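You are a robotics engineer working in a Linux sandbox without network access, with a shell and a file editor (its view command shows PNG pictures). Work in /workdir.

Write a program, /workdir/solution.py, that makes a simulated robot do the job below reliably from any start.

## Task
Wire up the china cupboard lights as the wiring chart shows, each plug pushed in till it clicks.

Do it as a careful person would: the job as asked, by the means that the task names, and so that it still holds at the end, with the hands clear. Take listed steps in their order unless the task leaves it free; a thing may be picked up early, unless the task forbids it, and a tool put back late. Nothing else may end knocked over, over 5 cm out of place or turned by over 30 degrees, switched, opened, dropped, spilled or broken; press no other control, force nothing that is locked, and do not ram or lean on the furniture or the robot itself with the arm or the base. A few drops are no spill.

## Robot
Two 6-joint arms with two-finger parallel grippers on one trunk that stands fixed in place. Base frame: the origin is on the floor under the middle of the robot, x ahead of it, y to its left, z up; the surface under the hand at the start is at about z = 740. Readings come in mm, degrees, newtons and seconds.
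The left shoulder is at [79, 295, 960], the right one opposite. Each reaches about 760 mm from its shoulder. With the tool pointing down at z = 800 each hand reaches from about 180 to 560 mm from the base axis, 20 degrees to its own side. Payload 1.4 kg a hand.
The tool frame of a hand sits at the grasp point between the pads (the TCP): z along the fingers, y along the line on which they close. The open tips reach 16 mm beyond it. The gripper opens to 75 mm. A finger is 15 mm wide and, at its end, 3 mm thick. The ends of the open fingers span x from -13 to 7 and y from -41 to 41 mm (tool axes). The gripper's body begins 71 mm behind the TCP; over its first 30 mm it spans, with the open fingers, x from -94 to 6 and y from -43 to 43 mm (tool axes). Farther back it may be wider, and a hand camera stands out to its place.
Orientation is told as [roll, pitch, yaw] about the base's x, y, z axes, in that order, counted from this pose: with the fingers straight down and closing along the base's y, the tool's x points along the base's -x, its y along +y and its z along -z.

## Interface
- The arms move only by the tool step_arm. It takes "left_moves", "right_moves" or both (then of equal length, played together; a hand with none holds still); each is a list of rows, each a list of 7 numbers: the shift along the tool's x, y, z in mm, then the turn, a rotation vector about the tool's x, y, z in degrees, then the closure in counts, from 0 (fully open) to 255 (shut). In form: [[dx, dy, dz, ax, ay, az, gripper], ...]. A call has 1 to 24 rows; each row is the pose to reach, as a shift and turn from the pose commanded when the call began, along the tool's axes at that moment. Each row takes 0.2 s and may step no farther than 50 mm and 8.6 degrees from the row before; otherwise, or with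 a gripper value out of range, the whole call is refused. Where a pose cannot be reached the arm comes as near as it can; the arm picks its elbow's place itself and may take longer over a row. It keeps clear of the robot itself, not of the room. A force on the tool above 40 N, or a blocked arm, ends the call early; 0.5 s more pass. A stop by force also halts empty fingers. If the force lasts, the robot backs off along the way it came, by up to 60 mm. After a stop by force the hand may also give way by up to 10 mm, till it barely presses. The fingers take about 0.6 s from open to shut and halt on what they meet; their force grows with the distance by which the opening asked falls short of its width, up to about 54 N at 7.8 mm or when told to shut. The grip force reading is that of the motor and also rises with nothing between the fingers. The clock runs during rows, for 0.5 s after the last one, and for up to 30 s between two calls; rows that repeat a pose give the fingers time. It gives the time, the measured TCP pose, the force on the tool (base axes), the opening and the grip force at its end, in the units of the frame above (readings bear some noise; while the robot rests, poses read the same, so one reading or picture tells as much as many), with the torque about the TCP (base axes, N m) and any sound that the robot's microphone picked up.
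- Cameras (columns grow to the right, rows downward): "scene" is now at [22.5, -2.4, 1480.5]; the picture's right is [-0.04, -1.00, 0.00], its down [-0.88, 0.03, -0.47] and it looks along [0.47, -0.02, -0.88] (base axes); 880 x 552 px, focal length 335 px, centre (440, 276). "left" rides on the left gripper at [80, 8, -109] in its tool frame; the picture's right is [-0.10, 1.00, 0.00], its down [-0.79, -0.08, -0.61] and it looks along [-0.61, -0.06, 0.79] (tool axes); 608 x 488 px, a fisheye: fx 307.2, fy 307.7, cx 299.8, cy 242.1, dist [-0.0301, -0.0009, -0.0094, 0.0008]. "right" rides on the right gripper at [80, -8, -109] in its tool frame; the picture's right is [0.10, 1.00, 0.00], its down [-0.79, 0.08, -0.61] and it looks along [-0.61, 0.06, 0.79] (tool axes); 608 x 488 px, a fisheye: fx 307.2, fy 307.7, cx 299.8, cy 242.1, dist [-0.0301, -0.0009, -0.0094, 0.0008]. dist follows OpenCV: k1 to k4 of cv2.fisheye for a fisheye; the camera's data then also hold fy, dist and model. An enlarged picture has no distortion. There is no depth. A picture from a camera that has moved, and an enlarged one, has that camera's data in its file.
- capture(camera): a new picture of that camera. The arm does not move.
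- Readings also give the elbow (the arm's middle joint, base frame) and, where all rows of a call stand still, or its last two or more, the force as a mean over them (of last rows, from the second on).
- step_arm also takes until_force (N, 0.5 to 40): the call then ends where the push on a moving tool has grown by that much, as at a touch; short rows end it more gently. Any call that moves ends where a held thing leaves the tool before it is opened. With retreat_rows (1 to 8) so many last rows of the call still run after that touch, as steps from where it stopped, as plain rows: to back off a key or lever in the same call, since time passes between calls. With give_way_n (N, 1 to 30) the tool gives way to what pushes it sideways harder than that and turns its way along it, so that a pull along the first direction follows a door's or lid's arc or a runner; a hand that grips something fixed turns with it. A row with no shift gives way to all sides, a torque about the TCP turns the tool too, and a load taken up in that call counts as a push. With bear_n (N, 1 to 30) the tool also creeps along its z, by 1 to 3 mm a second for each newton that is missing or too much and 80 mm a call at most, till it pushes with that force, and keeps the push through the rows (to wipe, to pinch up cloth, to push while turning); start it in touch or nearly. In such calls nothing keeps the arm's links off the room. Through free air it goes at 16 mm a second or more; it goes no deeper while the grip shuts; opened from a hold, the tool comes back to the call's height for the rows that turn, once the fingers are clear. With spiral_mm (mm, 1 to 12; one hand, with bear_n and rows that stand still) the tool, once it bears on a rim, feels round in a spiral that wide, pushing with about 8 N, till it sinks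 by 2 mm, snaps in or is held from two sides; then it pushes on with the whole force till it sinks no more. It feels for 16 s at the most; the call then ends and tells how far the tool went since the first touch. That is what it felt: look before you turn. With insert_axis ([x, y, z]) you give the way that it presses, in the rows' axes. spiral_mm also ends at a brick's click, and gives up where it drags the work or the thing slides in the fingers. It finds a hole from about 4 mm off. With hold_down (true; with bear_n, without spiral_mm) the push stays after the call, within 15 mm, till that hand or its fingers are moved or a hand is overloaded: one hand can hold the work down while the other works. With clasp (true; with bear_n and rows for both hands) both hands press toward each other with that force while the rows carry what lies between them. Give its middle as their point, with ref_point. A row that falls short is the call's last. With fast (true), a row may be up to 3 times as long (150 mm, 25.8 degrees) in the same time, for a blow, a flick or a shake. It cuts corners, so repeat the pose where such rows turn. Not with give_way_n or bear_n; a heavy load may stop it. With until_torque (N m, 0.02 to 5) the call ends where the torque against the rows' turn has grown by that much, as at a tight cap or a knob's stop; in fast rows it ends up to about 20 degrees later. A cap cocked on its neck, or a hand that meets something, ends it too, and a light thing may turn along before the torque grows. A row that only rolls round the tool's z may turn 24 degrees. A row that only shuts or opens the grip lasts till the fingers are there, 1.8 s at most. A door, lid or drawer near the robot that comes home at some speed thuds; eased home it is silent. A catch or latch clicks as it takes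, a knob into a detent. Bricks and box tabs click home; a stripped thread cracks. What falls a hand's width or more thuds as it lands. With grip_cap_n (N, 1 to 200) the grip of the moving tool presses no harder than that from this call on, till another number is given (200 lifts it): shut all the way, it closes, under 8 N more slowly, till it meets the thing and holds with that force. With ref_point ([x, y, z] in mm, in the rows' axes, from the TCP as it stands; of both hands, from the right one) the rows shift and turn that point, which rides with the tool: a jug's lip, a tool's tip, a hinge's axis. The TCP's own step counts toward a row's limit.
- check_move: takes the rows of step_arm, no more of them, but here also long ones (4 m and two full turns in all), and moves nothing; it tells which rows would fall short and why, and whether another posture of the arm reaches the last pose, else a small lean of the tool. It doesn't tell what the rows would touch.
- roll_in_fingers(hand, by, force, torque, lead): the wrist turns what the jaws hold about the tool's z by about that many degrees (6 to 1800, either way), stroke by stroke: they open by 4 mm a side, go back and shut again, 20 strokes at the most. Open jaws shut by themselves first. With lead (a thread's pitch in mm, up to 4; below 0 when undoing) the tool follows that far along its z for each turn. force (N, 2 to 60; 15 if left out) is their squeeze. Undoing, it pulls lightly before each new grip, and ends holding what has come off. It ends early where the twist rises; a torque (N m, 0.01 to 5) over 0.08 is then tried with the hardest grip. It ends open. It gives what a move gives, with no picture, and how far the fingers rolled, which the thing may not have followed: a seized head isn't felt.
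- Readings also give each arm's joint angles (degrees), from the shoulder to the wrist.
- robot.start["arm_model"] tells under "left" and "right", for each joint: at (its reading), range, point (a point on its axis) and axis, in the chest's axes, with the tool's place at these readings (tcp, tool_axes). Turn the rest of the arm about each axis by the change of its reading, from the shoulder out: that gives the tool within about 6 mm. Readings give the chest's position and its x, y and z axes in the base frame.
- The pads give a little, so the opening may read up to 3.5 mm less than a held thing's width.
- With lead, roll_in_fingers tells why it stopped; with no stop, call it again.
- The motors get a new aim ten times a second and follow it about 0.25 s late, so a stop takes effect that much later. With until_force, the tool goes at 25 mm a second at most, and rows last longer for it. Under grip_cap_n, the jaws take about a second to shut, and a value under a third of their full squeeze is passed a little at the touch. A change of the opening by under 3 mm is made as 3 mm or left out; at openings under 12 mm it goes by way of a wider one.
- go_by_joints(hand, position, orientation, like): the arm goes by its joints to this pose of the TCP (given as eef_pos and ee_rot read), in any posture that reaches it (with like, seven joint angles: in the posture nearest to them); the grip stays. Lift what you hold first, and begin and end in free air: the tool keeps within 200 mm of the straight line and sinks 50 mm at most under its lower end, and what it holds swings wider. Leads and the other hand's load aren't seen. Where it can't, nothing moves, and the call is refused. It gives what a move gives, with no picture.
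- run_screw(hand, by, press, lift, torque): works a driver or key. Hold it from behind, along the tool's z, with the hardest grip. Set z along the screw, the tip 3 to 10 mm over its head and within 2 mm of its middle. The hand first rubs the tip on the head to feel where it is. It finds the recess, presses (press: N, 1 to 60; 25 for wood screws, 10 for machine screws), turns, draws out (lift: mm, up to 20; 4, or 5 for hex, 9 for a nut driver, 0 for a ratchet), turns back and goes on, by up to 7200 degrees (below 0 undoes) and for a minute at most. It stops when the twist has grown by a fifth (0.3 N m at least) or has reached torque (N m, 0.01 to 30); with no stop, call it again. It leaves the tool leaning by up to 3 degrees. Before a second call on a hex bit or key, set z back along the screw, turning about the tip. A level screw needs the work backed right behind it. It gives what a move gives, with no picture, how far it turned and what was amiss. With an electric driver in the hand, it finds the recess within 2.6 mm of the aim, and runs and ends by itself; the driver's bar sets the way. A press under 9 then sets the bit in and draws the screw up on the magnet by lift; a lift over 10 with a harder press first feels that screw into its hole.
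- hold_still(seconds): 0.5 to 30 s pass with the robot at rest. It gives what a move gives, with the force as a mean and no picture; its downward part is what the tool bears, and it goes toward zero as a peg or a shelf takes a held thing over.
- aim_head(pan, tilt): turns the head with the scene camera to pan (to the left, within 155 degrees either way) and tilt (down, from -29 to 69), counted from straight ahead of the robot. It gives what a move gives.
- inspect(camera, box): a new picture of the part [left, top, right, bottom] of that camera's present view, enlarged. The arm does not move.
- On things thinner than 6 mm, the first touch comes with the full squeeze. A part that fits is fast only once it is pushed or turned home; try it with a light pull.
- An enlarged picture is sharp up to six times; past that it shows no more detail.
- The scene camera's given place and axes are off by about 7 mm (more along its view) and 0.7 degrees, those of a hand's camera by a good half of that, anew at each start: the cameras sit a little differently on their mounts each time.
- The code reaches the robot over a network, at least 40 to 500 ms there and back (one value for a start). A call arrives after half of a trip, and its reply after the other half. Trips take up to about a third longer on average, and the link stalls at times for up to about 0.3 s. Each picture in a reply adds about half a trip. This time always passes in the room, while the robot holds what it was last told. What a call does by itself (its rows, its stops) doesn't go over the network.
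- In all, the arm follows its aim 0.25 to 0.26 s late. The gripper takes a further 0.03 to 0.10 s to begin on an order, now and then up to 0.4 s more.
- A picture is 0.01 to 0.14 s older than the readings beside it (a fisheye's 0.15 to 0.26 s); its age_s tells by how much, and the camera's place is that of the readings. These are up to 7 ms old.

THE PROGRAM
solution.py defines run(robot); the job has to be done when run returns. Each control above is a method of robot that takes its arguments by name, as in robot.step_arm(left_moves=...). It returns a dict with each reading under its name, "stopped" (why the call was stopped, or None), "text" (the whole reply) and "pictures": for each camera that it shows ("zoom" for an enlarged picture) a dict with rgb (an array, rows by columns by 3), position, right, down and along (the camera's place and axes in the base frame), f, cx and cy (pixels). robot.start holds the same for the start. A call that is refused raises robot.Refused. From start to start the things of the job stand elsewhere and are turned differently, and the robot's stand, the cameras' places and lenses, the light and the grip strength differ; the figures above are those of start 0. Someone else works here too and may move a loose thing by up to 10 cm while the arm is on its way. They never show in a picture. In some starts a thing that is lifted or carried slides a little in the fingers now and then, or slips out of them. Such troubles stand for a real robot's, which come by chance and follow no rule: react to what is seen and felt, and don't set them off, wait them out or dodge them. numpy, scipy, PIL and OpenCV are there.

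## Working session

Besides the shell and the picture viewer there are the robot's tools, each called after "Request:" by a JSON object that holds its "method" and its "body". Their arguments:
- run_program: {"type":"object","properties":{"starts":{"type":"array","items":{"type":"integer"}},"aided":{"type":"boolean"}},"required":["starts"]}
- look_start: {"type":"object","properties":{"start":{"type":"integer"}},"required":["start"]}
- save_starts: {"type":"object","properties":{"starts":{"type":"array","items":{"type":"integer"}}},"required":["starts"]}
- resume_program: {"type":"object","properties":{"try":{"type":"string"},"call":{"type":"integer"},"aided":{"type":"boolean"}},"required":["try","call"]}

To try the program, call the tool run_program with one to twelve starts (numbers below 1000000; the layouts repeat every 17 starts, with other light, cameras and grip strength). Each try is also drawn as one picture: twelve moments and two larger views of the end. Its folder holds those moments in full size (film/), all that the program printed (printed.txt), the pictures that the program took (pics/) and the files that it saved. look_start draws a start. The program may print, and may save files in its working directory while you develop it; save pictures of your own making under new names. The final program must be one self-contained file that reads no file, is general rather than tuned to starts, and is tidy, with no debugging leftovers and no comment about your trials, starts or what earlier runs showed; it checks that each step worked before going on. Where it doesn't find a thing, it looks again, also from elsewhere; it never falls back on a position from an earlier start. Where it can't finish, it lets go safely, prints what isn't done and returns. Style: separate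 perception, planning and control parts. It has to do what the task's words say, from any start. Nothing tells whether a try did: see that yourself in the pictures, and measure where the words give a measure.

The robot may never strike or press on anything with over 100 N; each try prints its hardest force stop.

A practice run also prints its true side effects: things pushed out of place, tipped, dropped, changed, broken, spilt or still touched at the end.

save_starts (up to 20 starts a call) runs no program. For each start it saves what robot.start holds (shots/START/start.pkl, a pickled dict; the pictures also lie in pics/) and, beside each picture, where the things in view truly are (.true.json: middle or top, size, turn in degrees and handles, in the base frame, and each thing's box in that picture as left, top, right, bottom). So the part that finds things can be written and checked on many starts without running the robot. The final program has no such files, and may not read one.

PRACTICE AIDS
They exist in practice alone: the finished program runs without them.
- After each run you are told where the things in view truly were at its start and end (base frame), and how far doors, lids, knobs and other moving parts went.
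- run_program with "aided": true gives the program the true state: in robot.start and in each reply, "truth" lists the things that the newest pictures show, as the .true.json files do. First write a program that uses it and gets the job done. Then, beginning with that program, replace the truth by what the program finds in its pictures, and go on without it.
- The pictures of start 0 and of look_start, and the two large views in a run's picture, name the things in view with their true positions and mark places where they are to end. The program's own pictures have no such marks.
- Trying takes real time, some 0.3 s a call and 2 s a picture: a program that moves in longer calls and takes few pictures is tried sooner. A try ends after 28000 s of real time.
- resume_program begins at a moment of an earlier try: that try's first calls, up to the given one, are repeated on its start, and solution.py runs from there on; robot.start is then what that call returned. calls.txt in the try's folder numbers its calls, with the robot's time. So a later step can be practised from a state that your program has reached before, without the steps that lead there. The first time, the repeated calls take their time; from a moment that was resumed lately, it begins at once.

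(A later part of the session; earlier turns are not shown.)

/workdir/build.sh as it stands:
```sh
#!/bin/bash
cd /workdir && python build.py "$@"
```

Request:
{"method": "run_program", "body": {"starts": [2015,2021]}}

```text
start 2015: the program ran to its end; ended at 123 s after 71 calls; force stops 0; side effects: none; picture: runs/032_start2015/film.png
truly, at the start (base frame, mm): red lead middle [352.0, 93.0, 742.0]; red plug middle [433.0, 122.0, 746.0], turned -87.0 degrees; red plug middle [436.0, 72.0, 746.0], turned -87.0 degrees; blue lead middle [415.0, -103.0, 747.0]; blue plug middle [501.0, -121.0, 746.0], turned -119.0 degrees; blue plug middle [472.0, -172.0, 746.0], turned -121.0 degrees; white lead middle [320.0, 293.0, 742.0]; white plug middle [393.0, 340.0, 746.0], turned -74.0 degrees; white plug middle [406.0, 292.0, 746.0], turned -74.0 degrees; white lead middle [401.0, -73.0, 742.0]; white plug middle [463.0, -21.0, 746.0], turned -68.0 degrees; white plug middle [491.0, -59.0, 746.0], turned -66.0 degrees; white lead middle [341.0, -362.0, 742.0]; white plug middle [424.0, -338.0, 746.0], turned -91.0 degrees; white plug middle [423.0, -388.0, 746.0], turned -91.0 degrees
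truly, at the end (base frame, mm): red lead middle [352.0, 93.0, 742.0]; red plug middle [433.0, 122.0, 747.0], turned -87.0 degrees; red plug middle [436.0, 72.0, 746.0], turned -87.0 degrees; blue lead middle [415.0, -103.0, 747.0]; blue plug middle [501.0, -121.0, 746.0], turned -119.0 degrees; blue plug middle [472.0, -172.0, 746.0], turned -121.0 degrees; white lead middle [355.0, 241.0, 743.0]; white plug middle [435.0, 271.0, 747.0], turned -82.0 degrees; white plug middle [438.0, 233.0, 747.0], turned -81.0 degrees; white lead middle [401.0, -73.0, 742.0]; white plug middle [463.0, -21.0, 746.0], turned -68.0 degrees; white plug middle [491.0, -59.0, 746.0], turned -66.0 degrees; white lead middle [341.0, -362.0, 742.0]; white plug middle [424.0, -338.0, 746.0], turned -91.0 degrees; white plug middle [423.0, -388.0, 746.0], turned -91.0 degrees
Not done: no plug has clicked into supply OUT, dimmer IN, dimmer OUT, light A A, splitter IN, splitter A, splitter B, splitter C, light B B, light C C

start 2021: the program ran to its end; ended at 112 s after 75 calls; force stops 0; side effects: none; picture: runs/032_start2021/film.png
truly, at the start (base frame, mm): red lead middle [297.0, 4.0, 742.0]; red plug middle [383.0, -1.0, 746.0], turned -110.0 degrees; red plug middle [366.0, -48.0, 746.0], turned -110.0 degrees; blue lead middle [338.0, -329.0, 744.0]; blue plug middle [441.0, -345.0, 746.0], turned -110.0 degrees; blue plug middle [388.0, -378.0, 746.0], turned -110.0 degrees; white lead middle [331.0, 232.0, 742.0]; white plug middle [416.0, 248.0, 746.0], turned -96.0 degrees; white plug middle [410.0, 198.0, 746.0], turned -96.0 degrees; white lead middle [336.0, -230.0, 742.0]; white plug middle [406.0, -179.0, 746.0], turned -71.0 degrees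; white plug middle [422.0, -226.0, 746.0], turned -71.0 degrees; white lead middle [349.0, -559.0, 742.0]; white plug middle [431.0, -530.0, 746.0], turned -87.0 degrees; white plug middle [433.0, -580.0, 746.0], turned -87.0 degrees
truly, at the end (base frame, mm): red lead middle [312.0, 62.0, 742.0]; red plug middle [389.0, 83.0, 747.0], turned -88.0 degrees; red plug middle [396.0, 57.0, 747.0], turned -82.0 degrees; blue lead middle [338.0, -329.0, 744.0]; blue plug middle [441.0, -345.0, 746.0], turned -110.0 degrees; blue plug middle [388.0, -378.0, 746.0], turned -110.0 degrees; white lead middle [331.0, 232.0, 742.0]; white plug middle [416.0, 248.0, 746.0], turned -96.0 degrees; white plug middle [410.0, 198.0, 746.0], turned -96.0 degrees; white lead middle [336.0, -230.0, 742.0]; white plug middle [406.0, -179.0, 746.0], turned -71.0 degrees; white plug middle [422.0, -226.0, 746.0], turned -71.0 degrees; white lead middle [349.0, -559.0, 742.0]; white plug middle [431.0, -530.0, 746.0], turned -87.0 degrees; white plug middle [433.0, -580.0, 746.0], turned -87.0 degrees
Not done: no plug has clicked into supply OUT, dimmer IN, dimmer OUT, light A A, splitter IN, splitter A, splitter B, splitter C, light B B, light C C
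```

```bash
cd /workdir && ./build.sh && wc -l solution.py && sed -n 1,400p solution.py
```

```text
1891 lines
1844 54 print("The plug has come out of", *socket)
1875 42 print("Setback:", setback)
1882 118 print("Not done: no plug has clicked into " + ", ".join(empty) if empty else "All ten plugs have clicked in.")
1890 34 print("Stopped:", setback)
used once: ['__call__', '__matmul__', 'run']
1891 solution.py
"""Wire up the china cupboard lights: five leads, ten plugs, each pushed home.

Lengths are in mm, angles in degrees, forces in N.  Most work is done in the row frame: its origin
is on the table under the middle of the splitter's front, x points into the units, y left, z up.
"""
import itertools
from collections import namedtuple
from dataclasses import dataclass, field
from functools import cached_property, lru_cache

import cv2
import numpy as np
from PIL import Image, ImageDraw, ImageFont
from scipy import ndimage
from scipy.spatial.distance import cdist
from scipy.spatial.transform import Rotation

# ======================================================================================
# The parts and the wiring chart
# ======================================================================================

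Unit = namedtuple("Unit", "middle width ink name sockets")
UNITS = {
    "supply": Unit(425.0, 120.0, +1, "POWER SUPPLY", {"OUT": -25.0}),
    "dimmer": Unit(285.0, 100.0, -1, "DIMMER", {"IN": 25.0, "OUT": -25.0}),
    "light A": Unit(160.0, 80.0, -1, "LIGHT", {"A": 0.0}),
    "splitter": Unit(0.0, 170.0, +1, "SPLITTER", {"IN": 60.0, "A": 20.0, "B": -20.0, "C": -60.0}),
    "light B": Unit(-170.0, 80.0, -1, "LIGHT", {"B": 0.0}),
    "light C": Unit(-300.0, 80.0, -1, "LIGHT", {"C": 0.0}),
}
UNIT_HEIGHT, UNIT_DEPTH, FRONT_X = 70.0, 75.0, 0.45
LAMP_HEIGHT, LAMP_RADIUS = 82.0, 32.0
ROW_ENDS, WORK_DEPTH = (-340.0, 485.0), 220.0  # the strip of table in front of the units
SOCKET_Z, SOCKET_RADIUS, SOCKET_RIM_RADIUS = 40.0, 3.3, 3.9

# Lettering on the fronts: width, height, and its middle's shift to the left and height over the table.
LETTERING = {
    "POWER SUPPLY": (92.0, 8.9, -0.4, 10.4), "DIMMER": (58.0, 10.7, 0.6, 10.35), "LIGHT": (42.0, 10.7, -0.6, 10.4),
    "SPLITTER": (68.0, 10.7, 0.25, 10.45), "IN": (17.4, 14.0, 0.3, 59.5), "OUT": (31.0, 10.9, -0.25, 59.6),
    "A": (13.5, 14.0, 0.2, 59.3), "B": (12.5, 14.0, -0.05, 59.6), "C": (13.0, 14.2, 0.05, 59.55),
}
SOCKETS = {(unit, label): np.array([0.0, u.middle + offset, SOCKET_Z])
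           for unit, u in UNITS.items() for label, offset in u.sockets.items()}

PLUG_RADIUS, PLUG_LENGTH, PLUG_CHAMFER = 6.45, 26.0, 0.6
PIN_RADIUS, PIN_LENGTH = 2.7, 9.5
SLEEVE_RADII, SLEEVE_LENGTH = (4.0, 2.9), 10.0
CORD_RADIUS, CORD_LENGTH = 2.0, 354.0
COLOURS = ("red", "blue", "white")
PLUG_NOSE, PLUG_TAIL = PLUG_LENGTH / 2 + PIN_LENGTH, PLUG_LENGTH / 2 + SLEEVE_LENGTH

# The links in the order of work, each with the place along the row where its lead is laid ready.  Where two
# links cross, the second is begun at its socket outside the first, and its other plug is carried over.
Link = namedtuple("Link", "colour sockets place")
WIRING = (
    Link("white", (("light A", "A"), ("splitter", "A")), 85),
    Link("blue", (("dimmer", "OUT"), ("splitter", "IN")), 245),
    Link("red", (("supply", "OUT"), ("dimmer", "IN")), 395),
    Link("white", (("splitter", "B"), ("light B", "B")), -95),
    Link("white", (("light C", "C"), ("splitter", "C")), -275),
)


# ======================================================================================
# Geometry
# ======================================================================================

X, Y, Z = np.eye(3)
FINGERS_DOWN = np.diag([-1.0, 1.0, -1.0])


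def unit(v):
    return v / (np.linalg.norm(v, axis=-1, keepdims=True) + 1e-12)


def turn(vector):
    """Rotation matrix of a rotation vector in degrees."""
    return Rotation.from_rotvec(vector, degrees=True).as_matrix()


def turn_vector(matrix):
    return Rotation.from_matrix(matrix).as_rotvec(degrees=True)


def tool_rotation(roll, pitch, yaw):
    return Rotation.from_euler("xyz", [roll, pitch, yaw], degrees=True).as_matrix() @ FINGERS_DOWN


def heading(yaw):
    return np.array([np.cos(np.radians(yaw)), np.sin(np.radians(yaw)), 0.0])


def yaw_of(direction):
    return float(np.degrees(np.arctan2(direction[1], direction[0])))


def wrap(angle):
    return (angle + 180.0) % 360.0 - 180.0


class Pose:
    """A rigid transform: the place p and the axes R of one frame in another."""

    def __init__(self, p, R):
        self.p, self.R = np.array(p, float), np.array(R, float)

    def __call__(self, points):
        return np.asarray(points, float) @ self.R.T + self.p

    def __matmul__(self, other):
        return Pose(self(other.p), self.R @ other.R)

    def inverse(self):
        return Pose(-self.R.T @ self.p, self.R.T)

    def shifted(self, shift):
        return Pose(self.p + shift, self.R)

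    def turned(self, vector, pivot):
        R = turn(vector)
        return Pose(pivot + R @ (self.p - pivot), R @ self.R)


class Picture:
    """An image with its lens; points and rays are in the camera's own axes."""

    def __init__(self, data):
        self.rgb = np.asarray(data["rgb"], np.float32)
        u, _, v = np.linalg.svd(np.array([data["right"], data["down"], data["along"]], float).T)
        self.stated_pose = Pose(data["position"], u @ v)
        self.focal = np.array([data["f"], data.get("fy", data["f"])], float)
        self.centre = np.array([data["cx"], data["cy"]], float) - 0.5
        self.size = np.array(self.rgb.shape[1::-1])
        self.fisheye = np.array(data["dist"], float) if data.get("model") == "fisheye" else None

    def _stretch(self, angle):
        return np.polyval([*self.fisheye[::-1], 1.0], angle ** 2)

    def pixels(self, points):
        points = np.asarray(points, float)
        if self.fisheye is None:
            flat = points[..., :2] / np.maximum(points[..., 2:], 1e-3)
        else:
            angle = np.arctan2(np.linalg.norm(points[..., :2], axis=-1), points[..., 2])
            flat = unit(points[..., :2]) * (angle * self._stretch(np.minimum(angle, 1.3)))[..., None]
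        return flat * self.focal + self.centre

    def rays(self, pixels):
        flat = (np.asarray(pixels, float) - self.centre) / self.focal
        if self.fisheye is None:
            return unit(np.concatenate([flat, np.ones_like(flat[..., :1])], -1))
        angle = radius = np.linalg.norm(flat, axis=-1, keepdims=True)
        for _ in range(6):
            angle = radius / self._stretch(angle)
        return np.concatenate([unit(flat) * np.sin(angle), np.cos(angle)], -1)

    def shows(self, pixels, margin=2.0):
        inside = np.all((pixels >= margin) & (pixels <= self.size - 1 - margin), axis=-1)
        if self.fisheye is not None:
            inside &= np.linalg.norm((pixels - self.centre) / self.focal, axis=-1) < 1.0
        return inside

    def sample(self, pixels, image=None):
        """Values at an array of pixel places shaped rows x columns x 2."""
        pixels = np.clip(pixels, -1e4, 1e4).astype(np.float32)
        return cv2.remap(self.rgb if image is None else image, pixels[..., 0], pixels[..., 1],
                         cv2.INTER_LINEAR, borderMode=cv2.BORDER_REPLICATE)


# ======================================================================================
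# Perception: where a camera is, from the labels and sockets on the units' fronts
# ======================================================================================

Landmark = namedtuple("Landmark", "text place size ink")
Sighting = namedtuple("Sighting", "landmark ray noise score")


def list_landmarks():
    marks = []
    for name, u in UNITS.items():
        for text, offset in [(u.name, 0.0), *u.sockets.items()]:
            width, height, shift, z = LETTERING[text]
            marks.append(Landmark(text, (FRONT_X, u.middle + offset + shift, z), (width, height), u.ink))
        for label in u.sockets:
            shape, ink = ("ring", +1) if name == "supply" else ("hole", -1)
            marks.append(Landmark(shape, tuple(SOCKETS[name, label]), (2 * SOCKET_RIM_RADIUS,) * 2, ink))
    return marks


LANDMARKS = list_landmarks()


@lru_cache(maxsize=None)
def landmark_drawing(text, size, ink, scale):
    """How a landmark looks from straight ahead, at scale mm a pixel, with a plain margin round it."""
    fine = scale / 4
    half = [4 * int(np.ceil((s / 2 + 2.0) / scale)) for s in size]
    if text in ("hole", "ring"):
        rows, columns = np.mgrid[-half[1]:half[1], -half[0]:half[0]] + 0.5
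        radius = np.hypot(rows, columns) * fine
        canvas = radius < SOCKET_RADIUS if text == "hole" else (radius > SOCKET_RADIUS) & (radius < SOCKET_RIM_RADIUS)
    else:
        font, x = ImageFont.load_default(100), 20.0
        sheet = Image.new("L", (130 * len(text) + 40, 160))
        for letter in text:
            ImageDraw.Draw(sheet).text((x, 20), letter, font=font, fill=255, stroke_width=3)
            x += font.getlength(letter) + 2
        inked = [round(s / fine / 2) for s in size]
        word = np.asarray(sheet.crop(sheet.getbbox()).resize([2 * n for n in inked], Image.BOX)) / 255.0
        canvas = np.pad(word, [(half[1] - inked[1],) * 2, (half[0] - inked[0],) * 2])
    small = cv2.resize(canvas.astype(np.float32), None, fx=0.25, fy=0.25, interpolation=cv2.INTER_AREA)
    return ink * cv2.GaussianBlur(small, (0, 0), 0.8)


def peaks(response, count, least):
    """The highest local maxima inside a response map, as (score, column, row) to a part of a pixel."""
    top = (response == ndimage.maximum_filter(response, 7)) & (response > least)
    top[[0, -1]] = top[:, [0, -1]] = False
    found = []
    for row, column in sorted(np.argwhere(top), key=lambda at: -response[tuple(at)])[:count]:
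        place = []
        for a, b, c in (response[row, column - 1:column + 2], response[row - 1:row + 2, column]):
            place.append(0.5 * (a - c) / min(a - 2 * b + c, -1e-6))
        found.append((float(response[row, column]), column + place[0], row + place[1]))
    return found


def sight_landmark(picture, hidden, camera, mark, reach, count):
    """Matches of one landmark within reach (sideways, up and down) of where this camera pose puts it."""
    to_camera = camera.inverse()
    middle = to_camera(mark.place)
    distance = np.linalg.norm(middle)
    if middle[2] < 0.3 * distance or -camera.p[0] < 0.3 * distance:
        return []
    if not picture.shows(picture.pixels(middle), -max(reach) * picture.focal[0] / distance):
        return []
    grain = distance / picture.focal[0]
    scale = 1.0 if max(reach) > 12 else 0.5 if grain > 0.25 else 0.25
    drawing = landmark_drawing(mark.text, mark.size, mark.ink, scale)
    extra = np.ceil(np.array(reach) / scale).astype(int)
    height, width = drawing.shape[0] + 2 * extra[1], drawing.shape[1] + 2 * extra[0]
    rows, columns = np.mgrid[:height, :width] - np.array([height - 1, width - 1])[:, None, None] / 2
    pixels = picture.pixels(to_camera(mark.place - scale * (columns[..., None] * Y + rows[..., None] * Z)))
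    grey = picture.sample(pixels).mean(axis=2)
    grey = cv2.GaussianBlur(grey, (0, 0), 0.6)
    seen = picture.shows(pixels)
    if hidden is not None:
        seen &= picture.sample(pixels, hidden) < 0.1
    if seen.sum() < 0.3 * drawing.size:
        return []
    share, mask = 1.0, None
    if max(reach) <= 3:
        mask = ndimage.minimum_filter(seen, 2 * extra[::-1] + 1)[extra[1]:-extra[1], extra[0]:-extra[0]]
        share = (np.abs(drawing) * mask).sum() / np.abs(drawing).sum()
        if share < 0.45:
            return []
        mask = mask.astype(np.float32)
    else:
        grey[~seen] = np.median(grey[seen])
    response = np.nan_to_num(cv2.matchTemplate(grey, drawing, cv2.TM_CCOEFF_NORMED, mask=mask), posinf=0, neginf=0)
    found = []
    for score, column, row in peaks(response, count, 0.5):
        place = mark.place - scale * ((column - extra[0]) * Y + (row - extra[1]) * Z)
        blur = np.hypot(0.13 * grain, 0.07) * (1 + 6 * max(0.0, 0.8 - score)) * (1 + 8 * (1 - share))
        found.append(Sighting(mark, unit(to_camera(place)), (blur + 0.06 * min(max(reach), 25)) / distance, score))
    return found


def sighting_equations(sightings, camera, pivot):
    """Residuals (n x 2) and their Jacobians (n x 2 x 6) for a shift and a turn of the camera about the pivot."""
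    places = np.array([s.landmark.place for s in sightings])
    rays = np.array([s.ray for s in sightings])
    noise = np.array([s.noise for s in sightings])[:, None]

    def residuals(pose):
        expected = unit(pose.inverse()(places))
        return 2 * (rays[:, :2] / (1 + rays[:, 2:]) - expected[:, :2] / (1 + expected[:, 2:])) / noise

    here = residuals(camera)
    steps = [camera.turned(step[3:], pivot).shifted(step[:3]) for step in 0.01 * np.eye(6)]
    return here, np.stack([(here - residuals(pose)) / 0.01 for pose in steps], axis=-1)


def agreeing_sightings(sightings, camera, pivot, offset, spread):
    """The largest set of sightings that one camera pose explains, grown from each of the best in turn."""
    residual, jacobian = sighting_equations(sightings, camera, pivot)
    marks = np.array([LANDMARKS.index(s.landmark) for s in sightings])
    worth = np.array([(s.score - 0.4) * (1.0 if len(s.landmark.text) == 1 or s.landmark.text.islower() else 1.5)
                      for s in sightings])
    best, best_worth = [], 0.0
    for seed in np.argsort(-worth)[:25]:
        step, cover, chosen, total = -offset, np.diag(spread ** 2), [], 0.0
        free = np.ones(len(sightings), bool)
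        while free.any():
            miss = residual - jacobian @ step
            inverse = np.linalg.inv(jacobian @ cover @ jacobian.transpose(0, 2, 1) + np.eye(2))
            distance = np.einsum("ni,nij,nj->n", miss, inverse, miss)
            free &= distance < 14
            gain = np.where(free, worth - 0.015 * distance, -1.0)
            k = np.argmax(gain + 0.03 * np.log(np.linalg.det(inverse)) * free - 9 * ~free) if chosen else seed
            if not free[k]:
                break
            blend = cover @ jacobian[k].T @ inverse[k]
            step, cover = step + blend @ miss[k], cover - blend @ jacobian[k] @ cover
            chosen.append(sightings[k])
            total += gain[k]
            free &= marks != marks[k]
        if total > best_worth:
            best, best_worth = chosen, total
    return best


def locate_camera(pictures, guess, pivot, spread, reach, masks=None, taken=()):
    """Pose in the row frame of the camera that took these pictures from one place.

    spread: how far the guess may be off, as a shift and a turn about the pivot.  masks: what hides the
    row in each picture.  taken: sockets with a plug in them.  Gives (pose, covariance, sightings) or None.
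    """
    spread = np.array(spread, float)
    covered = [tuple(SOCKETS[s]) for s in taken]
    marks = [m for m in LANDMARKS if m.place not in covered]
    camera, offset = guess, np.zeros(6)
    for window, count in ((reach, 4), ((8, 8), 2), ((2.5, 2.5), 1), ((1.2, 1.2), 1)):
        sightings = [s for picture, hidden in zip(pictures, masks or [None] * len(pictures)) for m in marks
                     for s in sight_landmark(picture, hidden, camera, m, window, count)]
        if sightings and count > 1:
            sightings = agreeing_sightings(sightings, camera, pivot + offset[:3], offset, spread)
        if len(sightings) < 3:
            return None
        for _ in range(6):
            residual, jacobian = sighting_equations(sightings, camera, pivot + offset[:3])
            weight = 1 / (1 + (residual ** 2).sum(axis=1) / 6)
            normal = np.einsum("n,nij,nik->jk", weight, jacobian, jacobian) + np.diag(spread ** -2.0)
            offset = offset + np.linalg.solve(normal, np.einsum("n,nij,ni->j", weight, jacobian, residual)
                                              - offset / spread ** 2)
            camera = guess.turned(offset[3:], pivot).shifted(offset[:3])
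    good = [s for s, w in zip(sightings, weight) if w > 0.35]
    if len({s.landmark for s in good}) < 4:
        return None
    return camera, np.linalg.inv(normal), good


# ======================================================================================
# Perception: plugs and cords on the table
# ======================================================================================

@dataclass(eq=False)
class Plug:
    colour: str
    middle: np.ndarray
    yaw: float
    score: float = 1.0
    socket: tuple = None

    @property
    def tail(self):
        return self.middle - PLUG_TAIL * heading(self.yaw)


def seated_plug(colour, socket):
    return Plug(colour, SOCKETS[socket] - PLUG_LENGTH / 2 * X, 0.0, socket=socket)


def behind_units(points):
    """Which of these points lie in or behind a unit."""
    beside = np.min([np.abs(points[..., 1] - u.middle) - u.width / 2 for u in UNITS.values()], axis=0)
    return (points[..., 0] > 12) | ((points[..., 0] > -1.5) & (beside < 12))


class TopView:
    """The table as seen from straight above, at the height of a lying plug's axis, 1 mm a pixel."""

    def __init__(self, pictures, camera, low, high, masks=None):
        self.camera, self.corner = camera, np.array(low, float)
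        xs, ys = np.mgrid[low[0]:high[0], low[1]:high[1]]
        points = np.stack([xs, ys, np.full(xs.shape, PLUG_RADIUS)], -1)
        self.rgb, depth = np.zeros(points.shape, np.float32), np.zeros(xs.shape)
        for picture, hidden in zip(pictures, masks or [None] * len(pictures)):
            pixels = picture.pixels(camera.inverse()(points))
            inside = np.minimum(pixels, picture.size - pixels).min(axis=-1) * picture.shows(pixels)
            if hidden is not None:
                inside *= picture.sample(pixels, hidden) < 0.1
            colours, shared, better = picture.sample(pixels), (inside > 0) & (depth > 0), inside > depth
            if shared.sum() > 200:
                colours *= np.median((self.rgb[shared] + 1) / (colours[shared] + 1), axis=0)
            self.rgb[better], depth[better] = colours[better], inside[better]
        on_table = points + (points - camera.p) * (PLUG_RADIUS / max(camera.p[2] - PLUG_RADIUS, 1.0))
        self.seen = (depth > 0) & ~behind_units(on_table)
        before_row = self.seen & (xs > -WORK_DEPTH) & (ys > ROW_ENDS[0]) & (ys < ROW_ENDS[1])
        self._classify(next(part for part in (before_row, self.seen, ~self.seen) if part.sum() > 500))

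    def _classify(self, sample):
        """Tell the three colours of lead apart, by how each pixel differs from this sample of the table top."""
        logs = np.log(cv2.GaussianBlur(self.rgb, (0, 0), 0.6) + 6)
        blueness, greenness = logs[..., 2] - logs[..., 0], logs[..., 1] - (logs[..., 0] + logs[..., 2]) / 2
        blueness, greenness = blueness - np.median(blueness[sample]), greenness - np.median(greenness[sample])
        plain = self.seen & (np.abs(blueness) < 0.13) & (np.abs(greenness) < 0.06)
        weight = cv2.GaussianBlur(plain.astype(np.float32), (0, 0), 12) + 1e-3
        level = cv2.GaussianBlur(logs[..., 0] * plain, (0, 0), 12) + 1e-3 * np.median(logs[..., 0][sample])
        lighter = logs[..., 0] - level / weight
```

```bash
cd /workdir && for d in runs/032_start*; do echo $d; grep -E "SURVEY|LAG" $d/log.txt | head -40; done
```

```text
runs/032_start2015
26 SURVEY w6[-140,430,16 -127,382,16] r7[-97,161,2 -100,211,4] w10[-70,69,22 -41,30,24]cc b6[-62,-82,-30 -32,-31,-28] w7[-109,-248,-2 -110,-298,0] 
31 SURVEY w6[-127,382,16 -140,430,16] r6[-97,161,4 -99,211,4] w12[-70,69,22 -41,31,24]cc b6[-62,-82,-30 -32,-31,-28] w7[-109,-248,-2 -110,-298,-2] 
34 SURVEY w6[-125,382,16 -139,430,18] r7[-97,162,2 -100,211,2] w41[-69,68,22 -40,30,24]cc b8[-31,-30,-30 -61,-82,-32] w339[-108,-299,-2 -107,-249,0] 
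37 SURVEY w249[-126,384,16 -139,433,18] r8[-97,162,2 -99,211,2] w22[-40,31,24 -66,71,16]ccc b11[-62,-82,-32 -31,-30,-30] w7[-108,-249,-2 -109,-299,-2] 
42 SURVEY w7[-140,430,16 -127,382,16] r7[-97,161,2 -99,211,4] w12[-69,69,22 -41,30,24]cc b6[-62,-82,-30 -32,-31,-28] w7[-109,-248,-2 -110,-298,0] 
47 SURVEY w6[-140,429,16 -126,382,16] r7[-97,161,2 -100,211,4] w11[-70,69,22 -41,30,24]cc b6[-62,-82,-30 -32,-31,-28] w7[-109,-248,-2 -110,-298,0] 
50 SURVEY w7[-126,382,18 -139,430,18] r7[-99,211,2 -97,162,2] w39[-68,69,22 -40,30,24]cc b8[-61,-81,-32 -31,-30,-30] w412[-108,-299,0 -107,-249,-2] 
71 SURVEY w6[-98,360,8 -95,323,10] r6[-97,161,2 -100,211,4] w11[-70,69,22 -41,31,24]cc b6[-62,-82,-30 -32,-31,-28] w6[-109,-248,-2 -110,-298,0] 
runs/032_start2021
30 SURVEY w6[-67,437,-6 -72,388,-6] r7[-118,141,-20 -99,188,-20] w9[-77,10,18 -61,-36,18]cc b6[-95,-188,-20 -42,-155,-20] w6[-49,-390,2 -52,-340,4] 
35 SURVEY w6[-67,437,-6 -72,388,-8] r7[-117,141,-20 -101,188,-20] w10[-77,10,18 -60,-36,20]cc b7[-95,-188,-20 -42,-155,-20] w13[-49,-390,2 -52,-340,4] 
38 SURVEY w20[-66,437,-6 -72,388,-6] r8[-100,189,-20 -117,142,-22] w82[-75,10,20 -59,-37,20]cc b18[-42,-155,-22 -95,-187,-20] 
41 SURVEY w41[-71,389,-6 -66,438,-6] r7[-117,142,-20 -100,188,-20] w21[-60,-36,20 -76,10,20]cc b8[-42,-155,-20 -95,-187,-22] w545[-48,-390,2 -50,-341,2] 
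46 SURVEY w6[-72,388,-6 -67,437,-6] r7[-118,141,-20 -99,188,-20] w9[-61,-36,18 -77,10,18]cc b6[-95,-188,-20 -42,-155,-20] w6[-49,-390,2 -51,-340,4] 
51 SURVEY w6[-67,437,-6 -72,388,-8] r6[-118,141,-20 -99,188,-20] w11[-77,10,18 -60,-36,20]cc b6[-95,-188,-20 -42,-155,-20] w6[-49,-390,2 -52,-340,4] 
54 SURVEY w19[-67,437,-6 -72,388,-6] r7[-100,189,-20 -117,141,-22] w80[-75,9,18 -59,-37,20]c b25[-41,-154,-22 -95,-187,-22] 
75 SURVEY w6[-67,437,-6 -72,388,-6] r6[-94,273,2 -86,246,8] w9[-77,10,18 -61,-36,18]cc b6[-95,-188,-20 -42,-155,-20] w6[-49,-390,2 -52,-340,4] 
```

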